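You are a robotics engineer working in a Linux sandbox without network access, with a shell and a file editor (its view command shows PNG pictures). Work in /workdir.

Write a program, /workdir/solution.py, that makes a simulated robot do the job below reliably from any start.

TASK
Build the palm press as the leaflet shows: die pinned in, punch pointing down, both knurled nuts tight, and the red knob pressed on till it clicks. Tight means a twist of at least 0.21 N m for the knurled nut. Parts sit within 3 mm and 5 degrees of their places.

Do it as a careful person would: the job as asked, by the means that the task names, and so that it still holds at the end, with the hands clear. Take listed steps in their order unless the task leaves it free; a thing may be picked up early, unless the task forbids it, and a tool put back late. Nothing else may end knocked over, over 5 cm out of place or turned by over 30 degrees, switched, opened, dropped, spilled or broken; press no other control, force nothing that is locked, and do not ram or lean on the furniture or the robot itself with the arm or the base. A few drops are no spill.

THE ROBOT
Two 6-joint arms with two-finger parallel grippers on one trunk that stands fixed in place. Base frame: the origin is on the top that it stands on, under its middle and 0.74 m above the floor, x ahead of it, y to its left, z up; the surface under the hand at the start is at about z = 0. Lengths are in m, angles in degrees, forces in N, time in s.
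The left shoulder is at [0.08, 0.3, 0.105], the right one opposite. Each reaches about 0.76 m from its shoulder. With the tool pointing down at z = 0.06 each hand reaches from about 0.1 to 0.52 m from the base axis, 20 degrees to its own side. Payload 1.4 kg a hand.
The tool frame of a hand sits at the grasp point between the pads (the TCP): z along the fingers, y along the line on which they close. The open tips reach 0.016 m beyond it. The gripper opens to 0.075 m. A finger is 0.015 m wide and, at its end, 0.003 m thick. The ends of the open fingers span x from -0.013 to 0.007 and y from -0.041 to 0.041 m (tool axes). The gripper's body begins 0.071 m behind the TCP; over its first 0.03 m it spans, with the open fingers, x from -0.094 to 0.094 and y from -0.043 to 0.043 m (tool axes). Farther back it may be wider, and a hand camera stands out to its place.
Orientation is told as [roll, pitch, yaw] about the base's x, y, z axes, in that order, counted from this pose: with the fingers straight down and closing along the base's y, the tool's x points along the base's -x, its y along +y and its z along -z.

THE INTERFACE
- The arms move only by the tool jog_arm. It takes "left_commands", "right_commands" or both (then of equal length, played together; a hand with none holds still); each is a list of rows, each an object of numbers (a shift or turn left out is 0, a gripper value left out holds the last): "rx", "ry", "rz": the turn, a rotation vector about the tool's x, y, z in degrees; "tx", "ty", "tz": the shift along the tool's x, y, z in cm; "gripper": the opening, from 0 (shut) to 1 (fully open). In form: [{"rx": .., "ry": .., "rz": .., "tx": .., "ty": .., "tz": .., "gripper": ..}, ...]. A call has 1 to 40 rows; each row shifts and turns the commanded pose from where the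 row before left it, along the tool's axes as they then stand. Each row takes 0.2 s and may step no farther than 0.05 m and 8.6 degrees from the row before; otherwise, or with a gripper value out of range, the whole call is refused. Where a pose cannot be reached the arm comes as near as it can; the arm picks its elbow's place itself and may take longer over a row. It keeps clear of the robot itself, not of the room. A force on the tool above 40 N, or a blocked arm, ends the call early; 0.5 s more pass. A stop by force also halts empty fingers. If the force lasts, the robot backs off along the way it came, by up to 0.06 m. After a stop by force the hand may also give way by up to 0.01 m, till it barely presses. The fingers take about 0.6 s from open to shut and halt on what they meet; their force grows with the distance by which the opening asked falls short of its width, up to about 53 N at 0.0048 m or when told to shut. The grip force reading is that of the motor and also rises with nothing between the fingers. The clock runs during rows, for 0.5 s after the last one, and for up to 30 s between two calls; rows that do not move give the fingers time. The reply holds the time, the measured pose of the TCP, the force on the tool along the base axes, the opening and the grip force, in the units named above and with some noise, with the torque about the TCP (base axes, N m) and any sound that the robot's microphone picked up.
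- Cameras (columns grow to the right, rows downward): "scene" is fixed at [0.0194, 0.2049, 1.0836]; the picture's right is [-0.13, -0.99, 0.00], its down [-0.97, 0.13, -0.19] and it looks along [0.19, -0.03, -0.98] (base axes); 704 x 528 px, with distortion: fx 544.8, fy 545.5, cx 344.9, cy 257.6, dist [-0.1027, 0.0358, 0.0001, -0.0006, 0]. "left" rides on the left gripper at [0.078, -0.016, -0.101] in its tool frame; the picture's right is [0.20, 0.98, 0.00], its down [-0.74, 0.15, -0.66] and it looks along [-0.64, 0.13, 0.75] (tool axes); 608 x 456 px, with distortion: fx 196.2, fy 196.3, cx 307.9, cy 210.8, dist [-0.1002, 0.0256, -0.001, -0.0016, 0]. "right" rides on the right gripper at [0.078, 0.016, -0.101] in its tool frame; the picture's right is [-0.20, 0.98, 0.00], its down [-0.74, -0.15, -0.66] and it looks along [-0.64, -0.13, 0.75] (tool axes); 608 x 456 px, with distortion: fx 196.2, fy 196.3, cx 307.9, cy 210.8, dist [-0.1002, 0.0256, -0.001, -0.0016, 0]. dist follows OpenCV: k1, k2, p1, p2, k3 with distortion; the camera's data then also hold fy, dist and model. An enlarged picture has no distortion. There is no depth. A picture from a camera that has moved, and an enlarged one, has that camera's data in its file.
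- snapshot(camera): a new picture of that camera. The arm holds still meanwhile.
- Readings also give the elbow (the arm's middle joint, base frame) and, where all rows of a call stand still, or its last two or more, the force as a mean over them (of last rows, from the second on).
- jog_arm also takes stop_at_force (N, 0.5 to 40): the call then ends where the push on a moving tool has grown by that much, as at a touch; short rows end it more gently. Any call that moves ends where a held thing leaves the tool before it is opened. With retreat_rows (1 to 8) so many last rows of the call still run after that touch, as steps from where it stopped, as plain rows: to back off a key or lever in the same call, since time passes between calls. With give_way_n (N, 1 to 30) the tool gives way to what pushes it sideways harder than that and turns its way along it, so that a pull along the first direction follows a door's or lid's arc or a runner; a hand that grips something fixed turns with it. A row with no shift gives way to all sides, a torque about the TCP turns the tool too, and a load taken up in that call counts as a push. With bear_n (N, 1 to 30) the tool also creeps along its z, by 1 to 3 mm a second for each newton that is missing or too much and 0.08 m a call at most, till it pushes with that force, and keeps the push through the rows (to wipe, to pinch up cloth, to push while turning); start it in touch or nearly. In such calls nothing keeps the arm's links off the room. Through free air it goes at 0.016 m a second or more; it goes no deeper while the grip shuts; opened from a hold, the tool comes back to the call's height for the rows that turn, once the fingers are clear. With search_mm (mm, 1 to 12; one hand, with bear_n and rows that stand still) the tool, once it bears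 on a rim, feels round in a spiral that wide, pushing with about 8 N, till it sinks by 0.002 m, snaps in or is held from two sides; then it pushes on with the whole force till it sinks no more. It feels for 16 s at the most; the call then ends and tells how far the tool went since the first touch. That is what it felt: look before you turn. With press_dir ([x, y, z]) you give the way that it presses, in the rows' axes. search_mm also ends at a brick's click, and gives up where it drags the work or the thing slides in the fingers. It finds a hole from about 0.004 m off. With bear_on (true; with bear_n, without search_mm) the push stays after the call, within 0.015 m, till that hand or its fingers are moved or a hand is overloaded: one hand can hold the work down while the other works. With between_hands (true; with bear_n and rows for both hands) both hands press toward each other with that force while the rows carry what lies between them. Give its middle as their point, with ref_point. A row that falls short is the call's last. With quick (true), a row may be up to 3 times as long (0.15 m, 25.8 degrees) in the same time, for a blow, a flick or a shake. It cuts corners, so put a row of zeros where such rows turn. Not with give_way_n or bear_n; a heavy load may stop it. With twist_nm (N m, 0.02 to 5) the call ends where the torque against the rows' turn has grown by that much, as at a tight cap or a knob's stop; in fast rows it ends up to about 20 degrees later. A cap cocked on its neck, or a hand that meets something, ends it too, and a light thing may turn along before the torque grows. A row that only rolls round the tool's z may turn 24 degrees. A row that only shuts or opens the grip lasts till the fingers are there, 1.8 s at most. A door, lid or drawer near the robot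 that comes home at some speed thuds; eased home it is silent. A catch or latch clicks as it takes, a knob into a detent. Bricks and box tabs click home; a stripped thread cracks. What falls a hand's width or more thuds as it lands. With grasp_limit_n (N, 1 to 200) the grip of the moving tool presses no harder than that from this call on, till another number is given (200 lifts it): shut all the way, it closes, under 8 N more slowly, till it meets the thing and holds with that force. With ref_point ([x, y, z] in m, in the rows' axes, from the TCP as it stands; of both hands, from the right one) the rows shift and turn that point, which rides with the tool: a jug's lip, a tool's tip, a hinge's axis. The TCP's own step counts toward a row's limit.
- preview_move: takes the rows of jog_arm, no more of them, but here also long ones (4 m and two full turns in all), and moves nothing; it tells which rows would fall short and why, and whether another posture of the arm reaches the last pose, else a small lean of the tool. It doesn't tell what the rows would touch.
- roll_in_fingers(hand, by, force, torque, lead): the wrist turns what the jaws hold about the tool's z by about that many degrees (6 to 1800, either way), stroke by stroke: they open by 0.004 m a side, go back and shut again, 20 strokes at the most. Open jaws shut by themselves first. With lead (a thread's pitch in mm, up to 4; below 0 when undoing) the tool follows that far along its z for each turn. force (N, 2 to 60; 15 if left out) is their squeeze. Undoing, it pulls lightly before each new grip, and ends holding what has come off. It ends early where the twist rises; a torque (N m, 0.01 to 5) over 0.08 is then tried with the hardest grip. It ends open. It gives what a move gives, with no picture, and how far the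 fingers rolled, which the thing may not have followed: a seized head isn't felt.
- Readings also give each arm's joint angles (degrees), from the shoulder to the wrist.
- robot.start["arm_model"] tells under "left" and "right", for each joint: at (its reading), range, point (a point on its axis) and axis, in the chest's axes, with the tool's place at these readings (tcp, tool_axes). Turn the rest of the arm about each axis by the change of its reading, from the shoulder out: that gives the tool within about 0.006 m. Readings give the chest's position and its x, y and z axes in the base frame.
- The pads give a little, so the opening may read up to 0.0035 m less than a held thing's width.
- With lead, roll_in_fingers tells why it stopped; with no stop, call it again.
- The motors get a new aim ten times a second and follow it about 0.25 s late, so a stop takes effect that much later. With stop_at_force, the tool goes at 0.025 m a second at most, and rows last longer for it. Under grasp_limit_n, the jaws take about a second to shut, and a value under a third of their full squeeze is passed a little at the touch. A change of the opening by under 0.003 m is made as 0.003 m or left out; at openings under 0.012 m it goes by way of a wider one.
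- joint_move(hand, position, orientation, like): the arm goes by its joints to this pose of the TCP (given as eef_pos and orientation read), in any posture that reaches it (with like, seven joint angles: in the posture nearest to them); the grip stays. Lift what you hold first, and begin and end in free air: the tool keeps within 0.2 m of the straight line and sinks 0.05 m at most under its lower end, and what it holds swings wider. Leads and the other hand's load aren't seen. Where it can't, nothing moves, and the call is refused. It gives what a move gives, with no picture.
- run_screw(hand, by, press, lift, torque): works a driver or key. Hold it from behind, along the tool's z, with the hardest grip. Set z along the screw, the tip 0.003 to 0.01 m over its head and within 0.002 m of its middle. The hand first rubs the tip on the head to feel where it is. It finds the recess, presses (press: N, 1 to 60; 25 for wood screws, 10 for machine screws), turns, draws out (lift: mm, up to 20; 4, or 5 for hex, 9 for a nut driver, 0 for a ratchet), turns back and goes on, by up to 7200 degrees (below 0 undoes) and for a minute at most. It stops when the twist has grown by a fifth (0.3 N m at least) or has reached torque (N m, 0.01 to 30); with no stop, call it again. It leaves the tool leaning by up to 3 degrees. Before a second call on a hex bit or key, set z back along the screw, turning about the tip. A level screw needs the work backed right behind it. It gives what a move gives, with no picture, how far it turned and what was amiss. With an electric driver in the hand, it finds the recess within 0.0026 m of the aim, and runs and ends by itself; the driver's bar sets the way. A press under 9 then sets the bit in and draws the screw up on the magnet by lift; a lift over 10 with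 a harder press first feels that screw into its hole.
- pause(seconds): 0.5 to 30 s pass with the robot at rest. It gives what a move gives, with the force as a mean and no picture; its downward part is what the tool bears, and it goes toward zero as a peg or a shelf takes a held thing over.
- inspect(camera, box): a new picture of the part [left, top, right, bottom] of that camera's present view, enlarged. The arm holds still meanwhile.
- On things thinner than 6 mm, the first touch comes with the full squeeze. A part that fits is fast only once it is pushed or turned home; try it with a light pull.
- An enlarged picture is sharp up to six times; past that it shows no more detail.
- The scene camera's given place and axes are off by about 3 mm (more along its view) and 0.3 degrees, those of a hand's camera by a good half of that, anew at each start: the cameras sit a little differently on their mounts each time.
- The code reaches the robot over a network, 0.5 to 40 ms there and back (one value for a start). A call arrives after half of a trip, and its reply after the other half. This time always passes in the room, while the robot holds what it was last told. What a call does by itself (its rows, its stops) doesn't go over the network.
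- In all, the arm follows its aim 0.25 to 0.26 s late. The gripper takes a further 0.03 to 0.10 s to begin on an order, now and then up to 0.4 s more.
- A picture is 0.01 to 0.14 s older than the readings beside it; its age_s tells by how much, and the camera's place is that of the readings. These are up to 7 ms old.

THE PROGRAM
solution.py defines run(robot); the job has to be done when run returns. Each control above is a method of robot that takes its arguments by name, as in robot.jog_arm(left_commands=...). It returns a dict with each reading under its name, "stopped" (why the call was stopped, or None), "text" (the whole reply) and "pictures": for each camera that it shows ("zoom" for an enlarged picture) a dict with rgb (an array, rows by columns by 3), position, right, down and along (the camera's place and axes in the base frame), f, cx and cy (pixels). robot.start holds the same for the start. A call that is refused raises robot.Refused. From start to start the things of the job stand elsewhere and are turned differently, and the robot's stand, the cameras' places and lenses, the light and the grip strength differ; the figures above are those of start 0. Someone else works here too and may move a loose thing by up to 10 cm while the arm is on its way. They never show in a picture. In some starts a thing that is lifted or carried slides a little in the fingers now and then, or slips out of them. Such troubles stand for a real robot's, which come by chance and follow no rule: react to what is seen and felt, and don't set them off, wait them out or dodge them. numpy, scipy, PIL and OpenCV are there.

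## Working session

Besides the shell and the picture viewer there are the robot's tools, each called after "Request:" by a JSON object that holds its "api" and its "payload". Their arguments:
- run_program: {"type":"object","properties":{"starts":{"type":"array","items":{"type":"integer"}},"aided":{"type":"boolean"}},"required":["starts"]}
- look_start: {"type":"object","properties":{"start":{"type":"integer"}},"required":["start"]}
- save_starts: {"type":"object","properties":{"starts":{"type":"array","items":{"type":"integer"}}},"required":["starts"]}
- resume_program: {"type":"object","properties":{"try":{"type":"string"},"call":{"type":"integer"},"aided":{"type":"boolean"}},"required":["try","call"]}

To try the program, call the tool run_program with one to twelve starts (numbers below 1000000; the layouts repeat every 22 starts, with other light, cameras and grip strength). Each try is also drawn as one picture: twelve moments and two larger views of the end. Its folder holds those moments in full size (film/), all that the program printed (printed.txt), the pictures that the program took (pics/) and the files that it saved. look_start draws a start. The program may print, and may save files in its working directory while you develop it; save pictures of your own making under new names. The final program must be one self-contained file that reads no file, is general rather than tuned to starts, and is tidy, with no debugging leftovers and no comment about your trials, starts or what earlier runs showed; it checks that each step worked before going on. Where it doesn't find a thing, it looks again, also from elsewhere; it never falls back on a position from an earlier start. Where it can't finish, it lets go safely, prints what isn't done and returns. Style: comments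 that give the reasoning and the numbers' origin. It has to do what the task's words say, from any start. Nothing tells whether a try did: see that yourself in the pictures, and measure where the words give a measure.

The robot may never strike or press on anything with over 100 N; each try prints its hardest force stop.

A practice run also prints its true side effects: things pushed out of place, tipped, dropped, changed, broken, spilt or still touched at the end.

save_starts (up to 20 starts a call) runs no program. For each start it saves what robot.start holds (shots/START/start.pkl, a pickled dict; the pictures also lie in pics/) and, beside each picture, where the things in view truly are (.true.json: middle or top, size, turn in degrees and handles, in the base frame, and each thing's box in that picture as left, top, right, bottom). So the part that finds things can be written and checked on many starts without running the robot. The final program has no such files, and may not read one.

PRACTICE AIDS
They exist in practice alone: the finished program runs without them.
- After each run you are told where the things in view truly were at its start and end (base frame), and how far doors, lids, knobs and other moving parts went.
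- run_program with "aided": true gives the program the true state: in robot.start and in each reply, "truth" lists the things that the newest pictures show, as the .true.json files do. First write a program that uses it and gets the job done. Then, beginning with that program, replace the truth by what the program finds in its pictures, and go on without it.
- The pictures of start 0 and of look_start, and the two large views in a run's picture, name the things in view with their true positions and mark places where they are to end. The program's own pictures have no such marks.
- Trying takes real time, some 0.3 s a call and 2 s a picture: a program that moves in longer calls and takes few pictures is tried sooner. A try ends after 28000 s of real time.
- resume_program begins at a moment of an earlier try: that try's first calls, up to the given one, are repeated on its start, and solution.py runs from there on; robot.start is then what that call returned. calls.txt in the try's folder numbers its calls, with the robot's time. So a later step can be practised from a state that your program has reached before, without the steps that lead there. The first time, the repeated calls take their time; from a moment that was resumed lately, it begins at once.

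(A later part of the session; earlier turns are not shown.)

```bash
cd /workdir/runs/046_start169; grep -v -E "^[0-9]+ (settle|follow)" log.txt | cut -c1-230 | head -120
```

```text
563 state  x=(10,)
563 =====plan knurled nut merit=782.32 at=[301.12 -66.18   8.88] lean=0 how=('left', 0, 10, -60, 10, -14, 0)
567 lying#1 knurled nut merit=0.73 ag=0.62 moved=[-0.18 -0.04  0.6   0.19  0.13  0.01] at=[300.96 -66.24   9.49]
569 lying#2 knurled nut merit=0.73 ag=0.58 moved=[-0.71 -0.73  0.22  0.03 -0.03  0.  ] at=[300.25 -66.98   9.7 ]
572 shut  gap=27.4mm force=48.10 aim=[-0.39  0.23  0.71  0.37  0.35 -0.19] pulled=[-0.78  1.06 -2.76  0.27 -0.08  0.04]
573 held#3 knurled nut ag=0.67 moved=[-0.24 -0.12  0.18 -0.12 -0.11 -0.  ] grip=[-1.62 -0.27  9.63]
574 seating  merit=598.74 release=0.00
576 held#4 knurled nut ag=0.68 moved=[-0.05  0.01  0.05 -0.03 -0.05  0.  ] grip=[-1.56 -0.27  9.57]
579 base#5 press base ag=0.79 moved=[ 0.15  0.01 -0.26 -0.17  0.16 -0.17]
579 base#6 press base ag=0.79 moved=[ 0.15  0.01 -0.26 -0.17  0.16 -0.17]
579 base#7 press base ag=0.79 moved=[ 0.15  0.01 -0.26 -0.17  0.16 -0.17]
581 held#8 knurled nut ag=0.67 moved=[ 0.09 -0.02 -0.07 -0.03 -0.04 -0.  ] grip=[-1.64 -0.26  9.66]
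584 base#9 press base ag=0.78 moved=[ 0.53  0.43  0.05 -0.05 -0.02  0.18]
584 base#10 press base ag=0.78 moved=[ 0.53  0.43  0.05 -0.05 -0.02  0.18]
584 base#11 press base ag=0.78 moved=[ 0.53  0.43  0.05 -0.05 -0.02  0.18]
589 start  off=[ 0.07 -0.32  0.08 -0.05 -0.09  0.04]
596 lower  aim=7.9mm off=[ 1.24 -1.14  2.5  -0.14 -0.39  0.02] force=[2.7, -2.9, 2.9] push=0.1mm
597 lower  aim=7.4mm off=[ 0.62  0.11  0.76 -0.26 -0.46  0.  ] force=[1.9, -2.0, 0.7] push=0.9mm
598 lower  aim=5.1mm off=[ 0.03 -1.07  2.57 -0.28 -0.56 -0.2 ] force=[3.0, -1.0, 6.4] push=2.7mm
599 lower  aim=4.7mm off=[ 0.29 -0.66  2.81 -0.28 -0.56 -0.  ] force=[3.2, -2.2, 8.7] push=5.6mm
600 lower  aim=6.0mm off=[ 0.53 -0.08  1.52 -0.26 -0.46  0.  ] force=[-2.8, 2.1, 0.0] push=4.3mm
600 on stud  by=7.5mm
602 pull  height=7.9mm rose=6.8mm off=[   2.69   -3.42   14.64    0.91   -1.35 -120.03] f=[-2.9, 2.9, -4.2] why=None
602 TROUBLE  why=the left arm cannot reach there
609 seating  merit=599.64 release=0.00
613 held#13 knurled nut ag=105.1mm moved=[-0.48  0.02  0.41 -0.16  0.43 -0.  ] grip=[-1.29  7.18  9.18]
613 TROUBLE  why=the knurled nut does not sit in the fingers as it was taken
620 seating  merit=599.64 release=0.00
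626 lower  aim=4.8mm off=[ 0.1  -0.15 -0.15 -0.09 -0.09  0.02] force=[-0.1, -2.3, 1.1] push=0.0mm
627 lower  aim=1.6mm off=[-0.34  0.18  0.68 -0.18 -0.14  0.01] force=[0.5, -1.0, 0.7] push=1.1mm
628 lower  aim=-0.7mm off=[ 0.43  1.69 -0.67  0.25  0.09  0.09] force=[0.9, -1.8, -0.1] push=1.0mm
629 lower  aim=-4.4mm off=[-0.17  0.97  2.84  0.17  0.05 -0.02] force=[0.5, -1.3, 4.5] push=3.0mm
630 lower  aim=-4.5mm off=[-0.08  0.98  2.8   0.17  0.05 -0.02] force=[-0.4, 0.1, 6.5] push=5.7mm
633 =====plan knurled nut merit=780.09 at=[139.93  40.95  10.63] lean=0 how=('left', 0, 10, -78, 10, -14, 0)
635 lying#15 knurled nut merit=0.63 ag=0.64 moved=[ 2.94 -5.71 -1.64  0.22  0.16 -0.  ] at=[142.9   35.21   8.99]
635 guess#16 knurled nut n=63 best=[(1.37, 'knurled nut'), (1.36, 'knurled nut'), (0.91, 'knurled nut')] at=[142.9   35.21   8.99]
637 lying#17 knurled nut merit=0.69 ag=0.59 moved=[ 0.24 -0.31  0.04 -0.12  0.03  0.  ] at=[143.14  34.92   9.03]
641 shut  gap=27.4mm force=42.70 aim=[ 0.2  -0.6   0.27  0.1  -0.11  0.04] pulled=[ 0.18  1.14 -1.84  0.09  0.02  0.1 ]
642 held#18 knurled nut ag=0.66 moved=[-0.24  0.08  0.08 -0.19  0.07  0.  ] grip=[-0.08 -0.21  9.97]
643 seating  merit=642.96 release=0.00
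645 held#19 knurled nut ag=0.67 moved=[ 0.08 -0.1  -0.07 -0.19 -0.06 -0.  ] grip=[-0.15 -0.25 10.06]
647 base#20 press base ag=0.81 moved=[ 0.27  0.28 -0.17 -0.19  0.12 -0.1 ]
647 base#21 press base ag=0.81 moved=[ 0.27  0.28 -0.17 -0.19  0.12 -0.1 ]
649 held#22 knurled nut ag=0.67 moved=[ 0.11  0.02 -0.1   0.09 -0.03 -0.  ] grip=[-0.24 -0.22 10.17]
652 base#23 press base ag=0.80 moved=[-0.1  -0.23 -0.39 -0.06  0.   -0.05]
652 base#24 press base ag=0.80 moved=[-0.1  -0.23 -0.39 -0.06  0.   -0.05]
652 base#25 press base ag=0.80 moved=[-0.1  -0.23 -0.39 -0.06  0.   -0.05]
657 start  off=[ 0.14 -0.44 -0.06 -0.06 -0.08 -0.1 ]
666 lower  aim=7.5mm off=[-0.3  -0.23  1.69 -0.04 -0.09 -0.1 ] force=[3.2, 0.2, 1.9] push=1.1mm
667 lower  aim=6.2mm off=[ 0.04  0.91  2.22  0.08 -0.02  0.12] force=[2.4, -1.9, 3.9] push=3.4mm
668 lower  aim=6.9mm off=[-0.42 -0.06  1.25 -0.2  -0.36 -0.02] force=[2.6, -1.8, 7.7] push=2.7mm
669 lower  aim=5.2mm off=[ 0.01  0.7   2.92 -0.28 -0.24  0.16] force=[1.7, -2.3, 6.6] push=4.6mm
669 on stud  by=8.1mm
671 pull  height=8.2mm rose=3.7mm off=[  -0.78   -3.64   11.94   -0.6    -1.11 -119.75] f=[-1.7, 2.8, -4.2] why=None
675 TROUBLE  why=the fingers miss the nut
684 base#27 press base ag=0.52 moved=[ 1.72 -1.64 -0.48 -0.28  0.65 -0.29]
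684 base#28 press base ag=0.52 moved=[ 1.72 -1.64 -0.48 -0.28  0.65 -0.29]
684 base#29 press base ag=0.52 moved=[ 1.72 -1.64 -0.48 -0.28  0.65 -0.29]
688 TROUBLE  why=the fingers miss the nut
697 base#31 press base ag=0.72 moved=[ 0.74 -1.09  0.09 -0.22  0.4  -0.55]
697 base#32 press base ag=0.72 moved=[ 0.74 -1.09  0.09 -0.22  0.4  -0.55]
697 base#33 press base ag=0.72 moved=[ 0.74 -1.09  0.09 -0.22  0.4  -0.55]
701 TROUBLE  why=the fingers miss the nut
710 base#35 press base ag=0.69 moved=[ 0.92 -1.16  0.08 -0.23  0.54 -0.47]
710 base#36 press base ag=0.69 moved=[ 0.92 -1.16  0.08 -0.23  0.54 -0.47]
710 base#37 press base ag=0.69 moved=[ 0.92 -1.16  0.08 -0.23  0.54 -0.47]
714 TROUBLE  why=the fingers miss the nut
720 base#38 press base ag=0.73 moved=[-0.5   1.86 -0.28 -0.01 -0.4   0.25]
720 base#39 press base ag=0.73 moved=[-0.5   1.86 -0.28 -0.01 -0.4   0.25]
721 after#40 knurled nut ag=83.9mm off=[-0.22 -0.22  0.15  1.08 -0.53 -0.  ] shown=0.95
722 after#41 knurled nut ag=133.4mm off=[-3.3  -0.17 -0.07  0.51 -0.2   0.  ] shown=0.95
726 base#42 press base ag=0.69 moved=[-0.92 -2.02  0.09  0.3  -0.09 -0.03]
726 base#43 press base ag=0.69 moved=[-0.92 -2.02  0.09  0.3  -0.09 -0.03]
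726 base#44 press base ag=0.69 moved=[-0.92 -2.02  0.09  0.3  -0.09 -0.03]
727 after#45 knurled nut ag=72.8mm off=[ 1.48 -0.37  1.42  0.06  0.3  -0.  ] shown=0.97
728 after#46 knurled nut ag=115.9mm off=[ 1.68 -4.7   4.93  0.44  0.49  0.  ] shown=0.97
732 base#47 press base ag=0.79 moved=[-0.02 -2.37 -0.55  0.06 -0.11 -0.36]
732 base#48 press base ag=0.79 moved=[-0.02 -2.37 -0.55  0.06 -0.11 -0.36]
732 base#49 press base ag=0.79 moved=[-0.02 -2.37 -0.55  0.06 -0.11 -0.36]
733 after#50 knurled nut ag=69.0mm off=[-1.15 -0.18 -0.12  0.03 -0.89 -0.  ] shown=0.95
734 after#51 knurled nut ag=112.8mm off=[-4.16 -0.08  4.54  0.03 -1.01 -0.  ] shown=0.95
734 TROUBLE  why=the nut is no longer on its stud
739 guess#53  n=1 best=[] at=[-24.83 208.18   9.  ]
739 guess#54 knurled nut n=49 best=[(0.36, 'knurled nut'), (0.26, 'knurled nut'), (0.21, 'knurled nut')] at=[-31.24 206.25   9.  ]
740 guess#55  n=1 best=[] at=[494.34 -22.07   9.  ]
740 guess#56 knurled nut n=59 best=[(1.14, 'knurled nut'), (1.05, 'knurled nut'), (0.73, 'knurled nut')] at=[499.23 -29.02   9.  ]
741 guess#57 knurled nut n=37 best=[(0.83, 'knurled nut'), (0.82, 'knurled nut'), (0.77, 'knurled nut')] at=[329.52 142.43  14.52]
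742 guess#58 push rod n=1 best=[(0.91, 'push rod')] at=[310.97 173.57  42.5 ]
743 guess#59  n=1 best=[] at=[493.61  61.76   9.  ]
743 guess#60 knurled nut n=48 best=[(0.69, 'knurled nut'), (0.69, 'knurled nut'), (0.68, 'knurled nut')] at=[493.61  61.76   9.  ]
744 guess#61 knurled nut n=1 best=[(0.4, 'knurled nut')] at=[341.68  87.17   9.  ]
744 guess#62 knurled nut n=61 best=[(0.63, 'knurled nut'), (0.61, 'knurled nut'), (0.59, 'knurled nut')] at=[341.68  87.17   9.  ]
745 guess#63  n=29 best=[] at=[ 517.65 -120.07    9.  ]
746 guess#64 knurled nut n=45 best=[(0.65, 'knurled nut'), (0.57, 'knurled nut'), (0.56, 'knurled nut')] at=[416.98 187.37  14.52]
746 lookout  side=left q=[  37.  -24.  107.   84.   90. -100.] gain=37 of=40 lack=['knurled nut']
751 guess#65  n=1 best=[] at=[ 97.31 353.55   9.  ]
751 guess#66  n=61 best=[] at=[ 92.43 361.96   9.  ]
752 guess#67 wooden rest n=1 best=[(0.68, 'wooden rest')] at=[391.6  300.66  12.  ]
753 guess#68 knurled nut n=1 best=[(0.61, 'knurled nut')] at=[493.86 183.54   9.  ]
753 guess#69 knurled nut n=37 best=[(0.74, 'knurled nut'), (0.6, 'knurled nut'), (0.6, 'knurled nut')] at=[493.86 183.54   9.  ]
754 guess#70  n=1 best=[] at=[ 247.89 -106.91    9.  ]
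754 guess#71  n=61 best=[] at=[ 247.89 -106.91    9.  ]
755 guess#72 knurled nut n=1 best=[(1.1, 'knurled nut')] at=[319.7  132.22  33.  ]
755 guess#73 knurled nut n=61 best=[(1.36, 'knurled nut'), (0.91, 'knurled nut'), (0.79, 'knurled nut')] at=[319.7  132.22  33.  ]
755 lookout  side=right q=[  54.   10.   69.   84.   90. -100.] gain=11 of=11 lack=[]
755 =====plan knurled nut merit=0.00 at=[320.41 147.15  32.91] lean=180 how=None
755 =====relay knurled nut merit=0.27 at=[320.41 147.15  32.91] lean=180 how=('left', 0, -20, 30, 54, -120, 106)
759 lying#74 knurled nut merit=0.85 ag=0.71 moved=[-1.56 -2.43  2.72  0.2  -0.28  0.01] at=[318.89 144.76  35.63]
759 guess#75 knurled nut n=63 best=[(1.54, 'knurled nut'), (1.51, 'knurled nut'), (1.21, 'knurled nut')] at=[318.89 144.76  35.63]
761 lying#76 knurled nut merit=0.48 ag=0.57 moved=[ 0.17 -0.09  0.08  0.1   0.05 -0.01] at=[319.05 144.69  35.71]
767 shut  gap=28.4mm force=55.20 aim=[-0.14 -0.19 -0.37 -0.09 -0.06 -0.29] pulled=[ 0.4  -0.38  0.37 -0.03 -0.13  0.03]
768 held#77 knurled nut ag=0.38 moved=[1.26 0.27 0.27 0.75 0.6  0.01] grip=[-2.57 -0.24 10.5 ]
774 lower  aim=6.4mm off=[-0.74  0.51 -1.33  0.08  0.15  0.12] force=[-0.8, 0.4, 1.0] push=0.1mm
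775 lower  aim=2.0mm off=[ 0.1  -0.18 -1.13  0.01  0.07 -0.02] force=[-0.7, 0.8, 1.8] push=-0.2mm
776 lower  aim=-2.1mm off=[ 0.37 -0.56 -1.14 -0.03 -0.19  0.1 ] force=[-0.2, -0.1, 1.1] push=0.00
777 lower  aim=-6.2mm off=[ 0.68 -0.35 -1.66  0.04 -0.23 -0.2 ] force=[0.0, -0.1, 3.1] push=0.00
778 lower  aim=-10.0mm off=[ 1.05 -2.18  2.2  -0.67 -0.22 -0.11] force=[-0.6, -0.1, 3.8] push=0.00
779 lower  aim=-10.0mm off=[ 0.47 -2.27  1.81 -0.6  -0.12 -0.18] force=[1.0, 0.5, 4.0] push=1.0mm
780 lower  aim=-10.0mm off=[ 0.95 -1.98  1.92 -0.64 -0.17 -0.09] force=[0.6, -1.2, 4.6] push=2.7mm
781 lower  aim=-10.0mm off=[-0.31 -2.26  2.29 -0.52 -0.18 -0.38] force=[0.5, -1.5, 3.5] push=5.1mm
```

View /workdir/runs/046_start169/film.png

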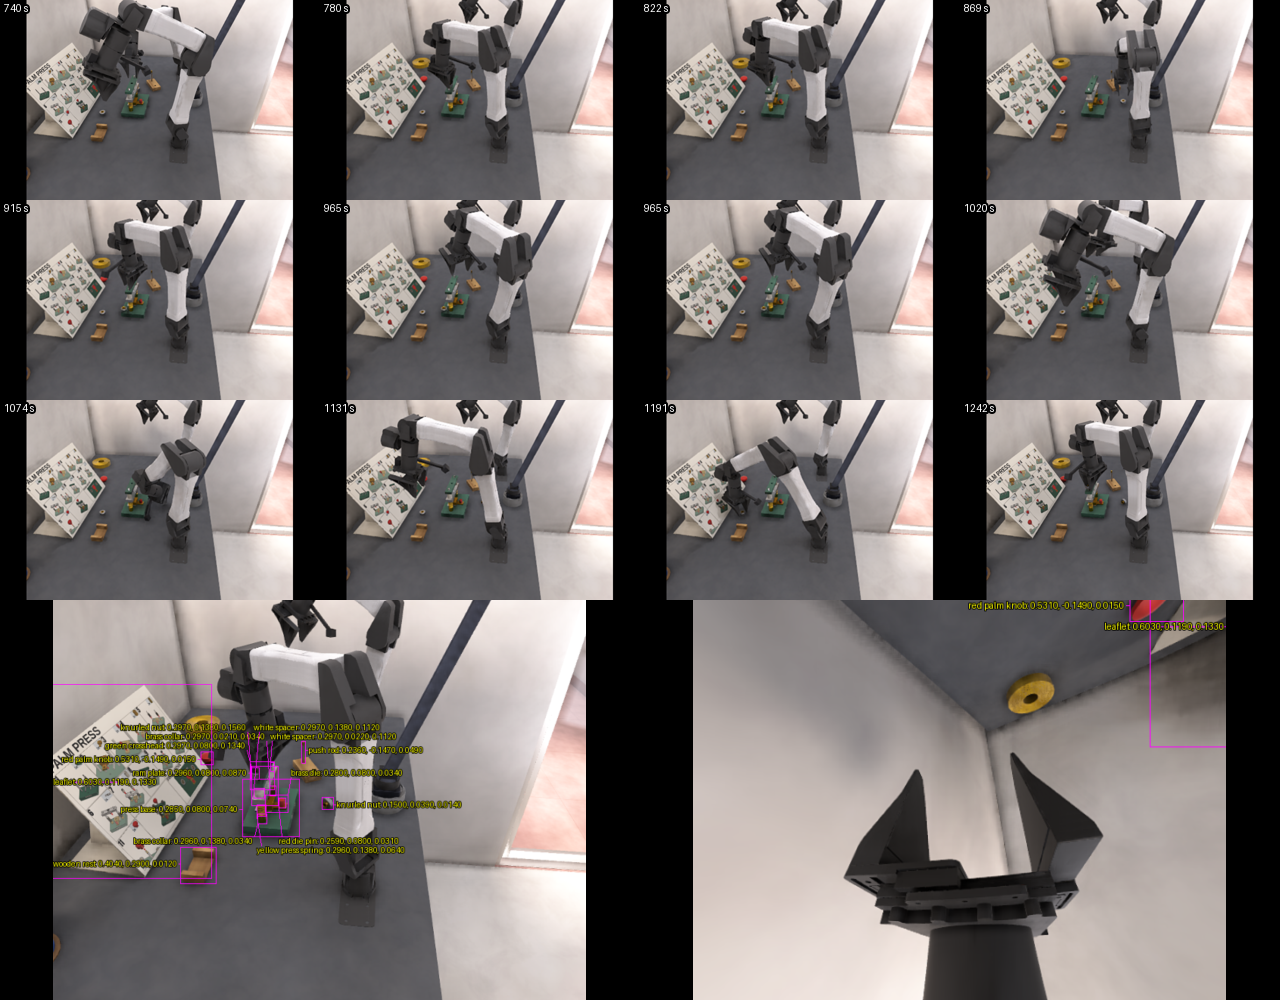

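```bash
cd /workdir/runs; grep -h -E " (pull|on stud) " 04[3-6]*/log.txt | cut -c1-200; cd ../dev; cat src/45_hand.py
```

```text
676 on stud  by=7.1mm
793 on stud  by=7.5mm
654 on stud  by=7.8mm
824 on stud  by=8.4mm
593 on stud  by=7.4mm
688 on stud  by=7.6mm
601 on stud  by=6.4mm
603 pull  height=6.3mm rose=1.0mm off=[   0.55    3.06    7.24    0.43    0.16 -113.63] f=[-2.6, 3.6, -10.4] why=None
718 on stud  by=7.3mm
720 pull  height=7.1mm rose=0.2mm off=[  1.67  -1.14   7.33   0.38   0.07 -95.75] f=[-4.9, 4.3, -7.1] why=None
599 on stud  by=7.6mm
601 pull  height=6.7mm rose=0.9mm off=[   1.8    -1.68    7.57   -0.24   -0.23 -113.66] f=[-3.6, 3.1, -10.5] why=None
600 on stud  by=7.5mm
602 pull  height=7.9mm rose=6.8mm off=[   2.69   -3.42   14.64    0.91   -1.35 -120.03] f=[-2.9, 2.9, -4.2] why=None
669 on stud  by=8.1mm
671 pull  height=8.2mm rose=3.7mm off=[  -0.78   -3.64   11.94   -0.6    -1.11 -119.75] f=[-1.7, 2.8, -4.2] why=None
898 on stud  by=6.3mm
900 pull  height=6.6mm rose=0.5mm off=[  -0.79    0.15    7.06   -0.59   -0.07 -113.52] f=[-5.1, 4.7, -10.7] why=None


# ---------------------------------------------------------------- the hand's shape (tool frame)
# From the robot's description, with the wedge of the fingers measured in pictures of the hand.

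TIP_DEPTH = 16 * MM


def finger(sign):
    """One finger, in two convex pieces, with its pad in the plane y = 0."""
    def piece(*profile):
        return Wedge([(x, sign * y, z) for x, z in profile
                      for y in (0, np.interp(z, (-48, 0, 16), (26, 8, 3)))])
    return [piece((7, 16), (-7, 16), (-46, -30), (-62, -48), (-62, -64), (7, -64), (7, -48)),
            piece((-46, -30), (-96, -52), (-96, -64), (-46, -64), (-46, -48))]


FINGERS = {sign: finger(sign) for sign in (1, -1)}
FINGER_SKIN = {sign: surface_points(pieces) for sign, pieces in FINGERS.items()}
HAND_BODY = [Box((-96, 8), (-43, 43), (-88, -64)), Box((-96, -70), (-15, 15), (-110, -88)),
             Cylinder(58, (-140, -88), at=(-44, 0))]


def camera_mount(side):
    y = -16 * MIRROR[side]
    return [Box((63, 96), (y - 14, y + 14), (-122, -88)),
            Wedge([(x, middle + dy, z + dz) for x, middle, z in ((-15, 0, -120), (78, y, -110))
                   for dy in (-5, 5) for dz in (-5, 5)])]


BODY_SKIN = {side: surface_points(HAND_BODY + camera_mount(side), 7 * MM) for side in MIRROR}
LINK_RADIUS = 0.045


def hand_skin(side, gap):
    return np.vstack([FINGER_SKIN[sign] + [0, sign * gap / 2, 0] for sign in FINGERS]
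                     + [BODY_SKIN[side]])


def link_points(joints):
    """Centres of the balls that stand for the upper arm, the forearm and the wrist."""
    share = np.linspace(0, 1, 7)[:, None]
    return np.concatenate([joints[:, k, None] + share * (joints[:, k + 1] - joints[:, k])[:, None]
                           for k in range(3)], axis=1)


# ---------------------------------------------------------------- cameras and arms

class Barred(Trouble):
    """The robot keeps the hand short of its aim, to stay clear of itself."""


class Camera:
    def __init__(self, robot, name):
        self.robot, self.name = robot, name
        self.lens = Picture(robot.start["pictures"][name])
        self.grey = table_colour(self.lens)

    def place(self, picture):
        """Give the picture the best known pose of the camera."""
        picture.grey, picture.hiders = self.grey, []
        return picture

    def view(self):
        """The camera's whole field as it is now, without taking a picture."""
        return self.place(self.lens)

    def snapshot(self):
        return self.place(Picture(self.robot.snapshot(camera=self.name)["pictures"][self.name]))

    def enlarge(self, low, high):
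        """The part of the field between two pixels, but enlarged no more than the sharp six times."""
        size = self.lens.size
        half = np.minimum(np.maximum((high - low) / 2, size / 12), size / 2)
        middle = np.clip((low + high) / 2, half, size - half)
        box = [int(v) for v in np.r_[middle - half, middle + half]]
        return self.place(Picture(self.robot.inspect(camera=self.name, box=box)["pictures"]["zoom"]))

    def look(self, points, border=8):
        """An enlarged picture of these points and `border` pixels round them."""
        pixels = np.clip(self.view().project(points), 0, self.lens.size)
        return self.enlarge(pixels.min(0) - border, pixels.max(0) + border)


class Arm(Camera):
    """One arm with its hand and camera. Poses here are true poses, not readings."""

    def __init__(self, robot, side):
        super().__init__(robot, side)
        self.side, self.sounds, self.shunned = side, [], []
        self.held, self.grip, self.width = None, None, 0.0    # a part, its pose in the tool's frame
        self.take_readings(robot.start)
        self.command = read_pose(robot.start, side)
        self.error = ArmError(side, inv(self.command) @ self.lens.read)
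        self.fix = np.eye(4)    # what the last picture showed beyond self.error, good near here
        # Friction: a joint moves only once its command leads it by bias +- slack. These are
        # first guesses; both are learnt from each free move.
        self.bias, self.slack = np.zeros(6), np.array([0.3, 0.55, 0.45, 0.6, 0.45, 0.4]) * DEG

    def take_readings(self, reply):
        self.reply = reply
        self.sounds += re.findall(r"\w+", " ".join(re.findall(r"heard:(.*)", reply.get("text", ""))))
        self.q = inverse(self.side, read_pose(reply, self.side))[0]
        self.opening = reply[self.side + "_finger_gap"]

    @property
    def pose(self):
        return self.fix @ self.error.tool(self.q)[0]

    @property
    def load(self):
        """Points of the held part, in the tool's frame."""
        return None if self.held is None else apply(self.grip, self.held.kind.skin)

    @property
    def holding(self):
        """The pads give, so the opening reads up to 3.5 mm less than the part's width."""
        return -5 * MM < self.opening - self.width < 2 * MM

    def lifting(self, q, force):
        """How far the commands have to lead the joints q to lift the held part with this force."""
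        heights = (forward(self.side, q + 1e-4 * np.eye(7, 6))[0] @ self.grip)[:, 2, 3]
        return force * (heights[:6] - heights[6]) / 1e-4 / STIFFNESS

    def bearing(self, q):
        """The lead that the held part's weight takes."""
        return self.lifting(q, self.held.kind.weight) if self.held else np.zeros(6)

    @property
    def lead(self):
        return inverse(self.side, self.command)[0] - self.q - self.bearing(self.q)

    @property
    def push(self):
        """How far below the hand it is commanded, beyond sag and friction; it gives about 0.85 N a mm."""
        lead = self.lead - self.bias
        heights = forward(self.side, [self.q, self.q + lead - np.clip(lead, -self.slack, self.slack)])[0][:, 2, 3]
        return heights[0] - heights[1]

    def height_over(self, T):
        """How far the held part is above the pose T."""
        return (self.pose @ self.grip)[2, 3] - T[2, 3]

    def joints(self, T):
        return self.error.joints(inv(self.fix) @ T)

    def view(self, tool=None):
        """The camera's whole field, with the tool as it stands or at this pose."""
        return self.place(self.lens, tool)

    def place(self, picture, tool=None):
        tool = self.pose if tool is None else tool
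        picture.T, picture.grey, picture.rough = tool @ self.error.seat(), self.grey, not self.error.sightings
        picture.hiders = [(HAND_BODY, tool)] + [
            (pieces, tool @ shift(y=sign * (self.opening / 2 - MM))) for sign, pieces in FINGERS.items()]
        return picture

    def send(self, aims, gaps=None, **options):
        """Command these joint angles, one row each. Returns why the robot stopped, if it did."""
        rows, now = [], self.command
        aims = np.clip(aims, JOINT_LOW + 0.5 * DEG, JOINT_HIGH - 0.5 * DEG)
        for k, T in enumerate(forward(self.side, aims)[0]):
            step = inv(now) @ T
            pieces = int(max(norm(step[:3, 3]) / 0.048, norm(turn_of(step[:3, :3])) / (8.4 * DEG))) + 1
            for piece in range(pieces):
                goal = nudged(now, between(now, T) / (pieces - piece))
                step, now = inv(now) @ goal, goal
                numbers = np.r_[step[:3, 3] * 100, turn_of(step[:3, :3]) / DEG]
                row = dict(zip(("tx", "ty", "tz", "rx", "ry", "rz"), map(float, numbers)))
                if gaps is not None:
                    row["gripper"] = float(np.clip(gaps[k] / FULL_GAP, 0, 1))
                rows.append((row, goal))
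        for first in range(0, len(rows), 40):
            batch = rows[first:first + 40]
            self.take_readings(self.robot.jog_arm(
                **{self.side + "_commands": [row for row, _ in batch]}, **options))
            self.command = batch[-1][1]
            if why := self.reply["stopped"]:
                self.command = read_pose(self.reply, self.side)
                return why
            if "out of reach" in self.reply["text"]:
                self.go_slack()
                return "out of reach"
        return None

    def with_lead(self, path, free=True):
        """Commands that take the joints along `path` in spite of their friction."""
        q, lead, aims = self.q, self.lead, []
        for goal in path:
            way = np.where(np.abs(goal - q) > 0.04 * DEG, goal - q, 0)
            sense, beyond = np.sign(way), (lead - self.bias) * np.sign(way)
            # A joint that already pushes the right way keeps its lead, so that errors add up
            # till it moves. One that turns back takes up most of its slack, but not all.
            pushing = (beyond > 0.6 * self.slack) & ((np.abs(way) < 1.5 * DEG) | (not free))
            taken_up = np.where(np.abs(way) < 0.5 * DEG, 0.6, 0.85) * self.slack
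            lead = np.where((sense == 0) | pushing, lead, self.bias + sense * taken_up)
            q = q + way
            aims.append(q + lead + self.bearing(q))
        return np.array(aims)

    def follow(self, path, gaps=None, free=True):
        """Move through rows of joint angles; `free` says that the hand touches nothing."""
        path = np.atleast_2d(path)
        if joint_room(path).min() < 0:
            raise Trouble(f"the {self.side} arm cannot reach there")
        before = np.vstack([self.q, path])[max(0, len(path) - 3)]
        # The arm needs two still rows more than a call gives it to come fully to rest.
        rows = [*range(len(path)), -1, -1]
        why = self.send(self.with_lead(path, free)[rows], None if gaps is None else gaps[rows])
        if why:
            raise (Barred if why == "out of reach" else Trouble)(f"the {self.side} arm stopped: {why}")
        if free:
            moved = np.abs(self.q - before) > 0.25 * DEG
            sense = np.sign(self.q - before)
            surprise = np.where(moved, self.lead - self.bias - sense * self.slack, 0)
            surprise = np.clip(surprise, -DEG, DEG)
            self.bias += 0.4 * surprise
            self.slack = np.clip(self.slack + 0.1 * sense * surprise, 0.1 * DEG, 1.5 * DEG)

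    def line(self, T, step=12 * MM, gap=None, free=True):
        """Move the tool straight to T."""
        start = self.pose
        way = between(start, T)
        n = int(max(norm(way[:3]) / step, norm(way[3:]) / (5 * DEG))) + 1
        path = self.joints([nudged(start, way * (k + 1) / n) for k in range(n)])
        self.follow(path, None if gap is None else np.full(n, gap), free)

    def settle(self, T, within, points=((0, 0, 0),)):
        """Nudge the joints till these points of the tool lie within so much of their places.

        Friction leaves each nudge about 0.6 mm off at random, but the arm stays where it stops.
        An arm that is still 4 mm off after two nudges is up against something.
        """
        for nudge in range(8):
            off = np.linalg.norm((apply(self.pose, points) - apply(T, points)) * [1, 1, 0.6], axis=1).max()
            if off < within:
                return
            if off > 4 * MM and nudge >= 2 and np.abs(self.lead - self.bias).max() > 2 * DEG:
                raise Trouble(f"the {self.side} hand is held {off / MM:.0f} mm off its aim")
            self.follow(self.joints(T))

    def set_gap(self, gap, speed=10 * MM):
        """Move the fingers by `speed` or a little more a row, with the arm still.

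        A step of under 3 mm would be left out, or be made by way of a wider opening.
        """
        n = max(int(abs(gap - self.opening) / speed), 1)
        gaps = np.r_[np.linspace(self.opening, gap, n + 1)[1:], gap]
        self.send(np.tile(inverse(self.side, self.command), (n + 1, 1)), gaps)

    def go_slack(self):
        """Command the pose that the hand has: it stops pushing, and the command is known again."""
        self.command = read_pose(self.reply, self.side)
        # Right at the robot's own body this is refused; it is asked again once the hand is clear.
        with contextlib.suppress(self.robot.Refused):
            self.take_readings(self.robot.joint_move(
                hand=self.side, position=self.reply[self.side + "_eef_pos"],
                orientation=self.reply[self.side + "_orientation"],
                like=self.reply[self.side + "_joint angles"]))

    def feel_for_hole(self):
        """With the held part on a rim: the robot's spiral search, pressing straight down."""
        self.go_slack()
        self.take_readings(self.robot.jog_arm(
            **{self.side + "_commands": [{}] * 3}, bear_n=8, search_mm=4,
            press_dir=[float(v) for v in -self.pose[2, :3]]))
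        self.go_slack()
```

```bash
cd /workdir/dev; cat src/90_job.py; sed -n '/^def lower/,/^def line_up/p' src/70_handling.py | head -120
```

```text
# ---------------------------------------------------------------- the job

def seats_of(table):
    """The leaflet's steps in their order, with heights from the sizes of the parts below each."""
    def on_posts(kind, z, entries, **options):
        return [Seat(table, kind, x, y, z, entries, **options) for x, y in POSTS]

    def holes(z):
        return [(0, POST_Y, z), (0, -POST_Y, z)]

    # A ring meets first the stud's tip and then the post's shoulder, 21 mm lower.
    return [Seat(table, DIE, POST_X, 0, PLATE_TOP, [5.5], [(-18, 0, 0), (18, 0, 0)], hover=85),
            Seat(table, PIN, PIN_X, 0, 12.6, [17, 11.4], hover=75, flat=0.3, through=(DIE, (-38, 0, 5.6))),
            *on_posts(COLLAR, 24, [124, 103], slides=True),
            *on_posts(SPRING, 44, [104, 83], slides=True),
            Seat(table, RAM, POST_X, 0, 68, [64, 43], holes(16), flat=0.7),
            *on_posts(SPACER, 98, [50, 29], slides=True),
            Seat(table, CROSSHEAD, POST_X, 0, 128, [20], holes(0)),
            *on_posts(NUT, 140, [8], flat=0.03),
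            Seat(table, ROD, POST_X, 0, 98, [42, 8], through=(CROSSHEAD, (0, 0, 12))),
            Seat(table, KNOB, POST_X, 0, 171, [12], hover=8)]


class Unseen(Trouble):
    """A part is nowhere on the table."""


def loose_ones(table, kind, near):
    """The parts of a kind that are still to go in; looks for one, first near a point, if none is known."""
    def known():
        return [thing for thing in table.best(kind) if not thing.built]

    if near is not None:
        look_over(table, [kind], near, 0.16)
    if not known():
        table.astray.add(kind)
        look_over(table, [kind])
    if not known():
        # It may have been taken for another part, so every loose one is looked at afresh.
        for thing in table.things:
            if thing.kind in PARTS and not thing.built:
                thing.score = min(thing.score, SURE - 0.02)
        look_over(table, [kind])
    if not known():
        raise Unseen(f"no {kind.name} is to be seen")
    # One that lies in the press has to be out of the way first.
    return [thing for thing in known() if table.floor(thing.middle)] or known()


def take(table, plan, thing):
    """Pick the part; a posture in which that went wrong is avoided from then on."""
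    posture = plan.arm.error.joints(thing.T @ plan.grip.T)[0]
    try:
        pick(table, plan.arm, thing, plan.grip)
    except Trouble as trouble:
        if not isinstance(trouble, NotThere):
            plan.arm.shunned.append(posture)
        raise


def fetch(table, seat, near):
    """Take a part for this seat; one that no grip brings there is first set down another way.

    Returns the arm and the planned pose in the press.
    """
    for _ in range(6):
        loose, seatings = loose_ones(table, seat.kind, near), {}
        plan, thing = max(((plan_direct(table, thing, thing.T, seat, seatings), thing) for thing in loose),
                          key=lambda pair: pair[0].merit)
        relay = Plan()
        if plan.merit < 0.12:
            relay, other = max(((plan_relay(table, thing, seat, seatings), thing) for thing in loose),
                               key=lambda pair: pair[0].merit)
        for p, t in [(plan, thing)] + ([(relay, other)] if relay.merit else []): note("=====plan" if p is plan else "=====relay", kind=seat.kind, merit=p.merit * 1000, at=t.middle, lean=round(lean_of(t.T) / DEG), how=p.arm and (p.arm.side, p.grip.key[0], round(tilt_of(t.T @ p.grip.T) / DEG), round(heading_of(t.T @ p.grip.T) / DEG), round(tilt_of(p.goal @ p.grip.T) / DEG), round(heading_of(p.goal @ p.grip.T) / DEG), round(lean_of(p.goal) / DEG)))
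        # Each setting down that has not helped makes the next one worth less.
        if plan.merit > 0.3 ** (1 + len(seat.relays)) * relay.merit:
            take(table, plan, thing)
            return plan.arm, plan.goal
        if not relay.merit:
            break
        take(table, relay, other)
        seat.relays.append(apply(relay.goal, seat.kind.middle))
        near = set_down(table, relay.arm, relay.goal)
    raise NotThere(f"no grip brings the {seat.kind.name} to its place", thing)


def place(table, arm, seat, goal, release):
    """Build the held part in, let go of it and make sure by a picture that it sits."""
    thing = arm.held
    hover(table, arm, seat, goal)
    if seat.kind is NUT:
        goal = screw_on(table, arm, seat, goal)
    elif seat.kind is KNOB:
        press_on(table, arm, seat, goal)
    else:
        insert(table, arm, seat, goal, release)
    let_go(table, arm, goal)
    confirm(table, arm, seat, thing, goal, seat.kind in (NUT, KNOB))


def confirm(table, arm, seat, thing, goal, fastened):
    """Count the part as built in if a picture shows it in its place; else note where it is."""
    thing.T = goal
    seen = seen_at(table, arm, thing, goal, seat.entries[0] + 5 * MM)
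    if seen is None and not fastened:
        table.astray.add(thing.kind)
        raise NotThere(f"the {thing.kind.name} is not seen in its place", thing)
    off = 0 if seen is None else norm(apply(seen, thing.kind.middle) - thing.middle)
    # A nut that has tightened and a knob that has clicked are home, and must not be pulled at.
    thing.built = fastened or off < 3 * MM and thing.kind not in (NUT, KNOB)
    if thing.kind is ROD or not thing.built:
        thing.T = seen
    if not thing.built:
        raise Trouble(f"the {thing.kind.name} sits loose, {off / MM:.0f} mm off its place")


def fell_home(table, seat, near):
    """Whether a part that slipped out right over its seat has dropped into it."""
    if norm(near[:2] - seat.T[:2, 3]) > 25 * MM:
        return False
    thing = Thing(seat.kind, seat.T)
    table.things.append(thing)
    confirm(table, min(table.arms, key=lambda arm: norm(arm.pose[:3, 3] - near)), seat, thing, seat.T, False)
    return True


def recover(table, trouble):
    """Bring the hands clear after a trouble. Returns where a part that is gone was last, and if it fell."""
    near, fell = None, False
    if isinstance(trouble, NotThere) and trouble.thing in table.things and trouble.thing is not table.base:
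        near = trouble.thing.middle
        table.things.remove(trouble.thing)
        table.disproved.append(trouble.thing)
    for arm in table.arms:
        if arm.held and not arm.holding:
            near, fell = table.lose(arm.held, apply(arm.pose @ arm.grip, arm.held.kind.middle)), True
            arm.held = None
        if table.clearance(arm, arm.q, arm.opening, table.standing(), arm.load)[0] < 15 * MM or arm.pose[2, 3] < 0.1:
            arm.go_slack()
            if not arm.held:
                arm.set_gap(max(arm.opening, arm.width + LET_GO))
            table.withdraw(arm)
            arm.go_slack()
    return near, fell


def build_in(table, seat):
    """One step of the leaflet, tried again after whatever went wrong."""
    near, misses, searches, trouble, at_press = None, 0, 0, None, False
    if seat.kind is KNOB:
        # The rod has play in its socket, so the knob goes to where its tip was seen.
        seat.at[:2] = apply(inv(table.base.T) @ table.best(ROD)[0].T, (0, 0, 85 * MM))[:2]
    for _ in range(12):
        try:
            if trouble:
                last, trouble = trouble, None
                (near, fell), misses = recover(table, last), misses + 1
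                if fell and fell_home(table, seat, near):
                    return
                if at_press and not fell:
                    at_press = False
                    follow_base(table)
            arm, planned = next((arm for arm in table.arms if arm.held), None), []
            if arm is None:
                arm, goal = fetch(table, seat, near)
                planned, misses = [goal], 0
            merit, goal, release = plan_seating(table, arm, seat, Grip(inv(arm.grip), arm.width), arm.held, planned)
            note("seating", merit=merit * 1000, release=release)
            if merit and misses < 2:
                at_press = True
                return place(table, arm, seat, goal, release)
            # It may be held another way than is thought, so it gets a close look before the next pick.
            table.astray.add(seat.kind)
            near = put_aside(table, arm)
        except (Trouble, table.scene.robot.Refused) as error:
            print(f"Trouble with the {seat.kind.name}: {error}.")
            note("TROUBLE", why=str(error))
            trouble, searches = error, searches + isinstance(error, Unseen)
            if searches > 1:
                break
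    if trouble:
        recover(table, trouble)
    raise Trouble(f"the {seat.kind.name} could not be built in")


def clear_hands(table):
    """Set down what is held and draw both arms in, as far as that can be done."""
    for arm in table.arms:
        try:
            if arm.held:
                put_aside(table, arm)
            table.park(arm)
        except (Trouble, arm.robot.Refused) as trouble:
            print(f"The {arm.side} arm stays where it is: {trouble}.")


def run(robot):
    table, left = Table(robot), ["every part"]
    try:
        set_up(table)
        seats = seats_of(table)
        for number, seat in enumerate(seats):
            left = [later.kind.name for later in seats[number:]]
            save_state(table, number)
            build_in(table, seat)
        print("The press is built.")
    except Exception as trouble:    # whatever it was, the hands have to be cleared
        print(f"Stopped: {trouble}. Not built in: {', '.join(left)}.")
        note("STOP", why=traceback.format_exc()[-900:])
    clear_hands(table)
def lower(arm, goal, height, step, patience=0):
    """Go down the line over `goal` to this height; False if the part is held up on the way.

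    A part that is held up beside that line gets `patience` more nudges toward it.
    """
    stalls = 0
    for _ in range(30):
        now = arm.height_over(goal)
        if now < height + 1.5 * MM:
            return True
        aim = max(height, now - (1.5 * MM if stalls else step))
        arm.line(raised(goal, aim) @ inv(arm.grip), 3 * MM, free=False)
        note("lower", aim=aim, off=between(raised(goal, aim), arm.pose @ arm.grip), force=arm.reply[arm.side + "_contact_force"], push=arm.push)
        astray = norm(between(goal, arm.pose @ arm.grip)[:2])
        if astray > 6 * MM:
            raise Trouble(f"the {arm.held.kind.name} is pushed {astray / MM:.0f} mm aside")
        stalls = stalls + 1 if arm.height_over(goal) - aim > 0.7 * (now - aim) and arm.push > 3 * MM else 0
        if stalls > patience * (astray > 0.7 * MM):
            break
    return False


def let_go(table, arm, T):
    """Stop pushing, open the fingers a little and go up; the part is left at T."""
    relaxed = arm.joints(arm.pose)[0] + arm.bias
    arm.send([relaxed + arm.bearing(arm.q)])
    # The lead that bore the part's weight goes as the fingers open.
    arm.send([relaxed] * 3, arm.opening + np.array([0.5, 1, 1]) * (LET_GO + 2 * MM))
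    arm.held.T, arm.held = T, None
    table.withdraw(arm)


def set_down(table, arm, goal):
    """Put the held part on the table at about this pose.

    Unless it rests on a flat face there, it may still roll or tip; then it is forgotten, and the
    place where to look for it is returned.
    """
    thing = arm.held
    table.travel(arm, arm.error.joints(raised(goal, LIFT) @ inv(arm.grip))[0])
    above = raised(goal, 10 * MM) @ inv(arm.grip)
    arm.line(above, 6 * MM)
    arm.settle(above, 1.5 * MM)
    # The table's height is known to a few millimetres here, so feel for it.
    lower(arm, goal, -10 * MM, 3 * MM)
    let_go(table, arm, raised(arm.pose @ arm.grip, -arm.height_over(goal)))
    faces = [(rest @ alike)[2, :3] for rest, alike in itertools.product(thing.kind.rests, thing.kind.alike)]
    faces = [up for up in faces if abs(up[2] if thing.kind.round else np.abs(up).max()) > 0.999]
    if np.max(faces @ goal[2, :3]) > np.cos(3 * DEG) and abs(thing.corners[:, 2].min()) < 3 * MM:
        return None
    return table.lose(thing, thing.middle)


def put_aside(table, arm):
    """Set the held part down on a free spot, if the arm can in one of its resting poses."""
    thing, grip = arm.held, Grip(inv(arm.grip), arm.width)
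    thing.T = arm.pose @ arm.grip
    goals = [goal for _, _, goal in ways_to_set_down(arm, thing.kind, thing.T, grip)]
    goals.sort(key=lambda goal: tipped(thing.kind, goal))
    for goal in [*goals, thing.kind.resting(thing.T[:3, :3])]:
        poses = [place @ goal for place in placings(free_spots(table, thing))]
        q = joints_above(arm, [T @ grip.T for T in poses], np.linspace(0, LIFT, 4))
        for k in np.argsort(-comfort(q), kind="stable")[:20]:
            if comfort(q[k]) > 0 and table.clearance(arm, q[k], arm.width, table.standing()).min() > -MM:
                return set_down(table, arm, poses[k])
    raise Trouble(f"there is no place to set the {thing.kind.name} down")


# ---------------------------------------------------------------- seating

def stud_points(table):
    """For each stud, points on its tip and its foot."""
    return [apply(table.base.T, np.array([(x + dx, y + dy, z) for z in (POST_TOP + 8, STUD_TOP)
                                          for dx, dy in ((4, 0), (-4, 0), (0, 4), (0, -4))]) * MM)
            for x, y in POSTS]


def with_press(table, arm, picture):
    """Tell the picture about the parts that are built in or held."""
    if arm.held:
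        arm.held.T = arm.pose @ arm.grip
    picture.hiders = picture.hiders + [(t.kind.solids, t.T) for t in table.things
                                       if t.built or t is arm.held]
    return picture


def sight_press(table, arm, doubt):
    """Correct the hand's pose, which may be `doubt` mm off, by pictures of the base and the studs."""
    view = with_press(table, arm, arm.view())
    studs = [points for points in stud_points(table) if view.shows(points).mean() > 0.3]
    pictures = [arm.look(table.base.corners)] + [arm.look(points, 12) for points in studs]
    locate = functools.partial(locate_camera, table, [with_press(table, arm, picture) for picture in pictures],
                               [table.base.T], spread(doubt, doubt, doubt / 4, doubt / 4))
    found = [locate((16, 10, 6, 4, 3, 2))]
    if found[0][1] < 0.5:
        # On a stud right in front of the lens, one millimetre is some fifty pixels.
        found.append(locate((60, 40, 25, 16, 10, 6, 4, 3, 2)))
    camera, agreement, _ = max(found, key=lambda result: result[1])
    # Built-in parts cover much of the base; few edges suffice if they lie just where they should.
    moved = norm(apply(arm.view().T @ inv(camera), table.base.middle) - table.base.middle)
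    if agreement < (0.25 if moved < 2 * doubt * MM else 0.4):
        raise NotThere("the press is not where it was seen", table.base)
    arm.fix = camera @ inv(arm.error.tool(arm.q)[0] @ arm.error.seat())


def follow_base(table):
    """The base stands loose, and a part that jams can drag it along: see where it stands now."""
    base = table.base
    arm = min(table.arms, key=lambda arm: (arm.held is not None, norm(arm.pose[:3, 3] - base.middle)))
    for q in views_of_base(table, arm):
        table.travel(arm, q, FULL_GAP)
        picture = with_press(table, arm, arm.look(base.corners, 25))
        slid = Clues(picture, base.middle, 2.5 * MM).slide(BASE, base.T, 30 * MM)[1]
        seen, agreement = max((fit(BASE.solids, T @ spin(yaw * DEG), [picture], spread(6, 1, 0.3, 4),
                                   (16, 10, 6, 4, 3, 2))[:2] for T in (base.T, slid) for yaw in (0, -5, 5)),
                              key=lambda result: result[1])
        note("follow", picture, BASE, seen, ag=agreement, moved=between(base.T, seen))
        if agreement > 0.5:
            move = shift(*seen[:2, 3]) @ spin(yaw_of(seen)) @ inv(base.T)
            # What moves no corner by 2 mm is as likely the arm's own error.
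```

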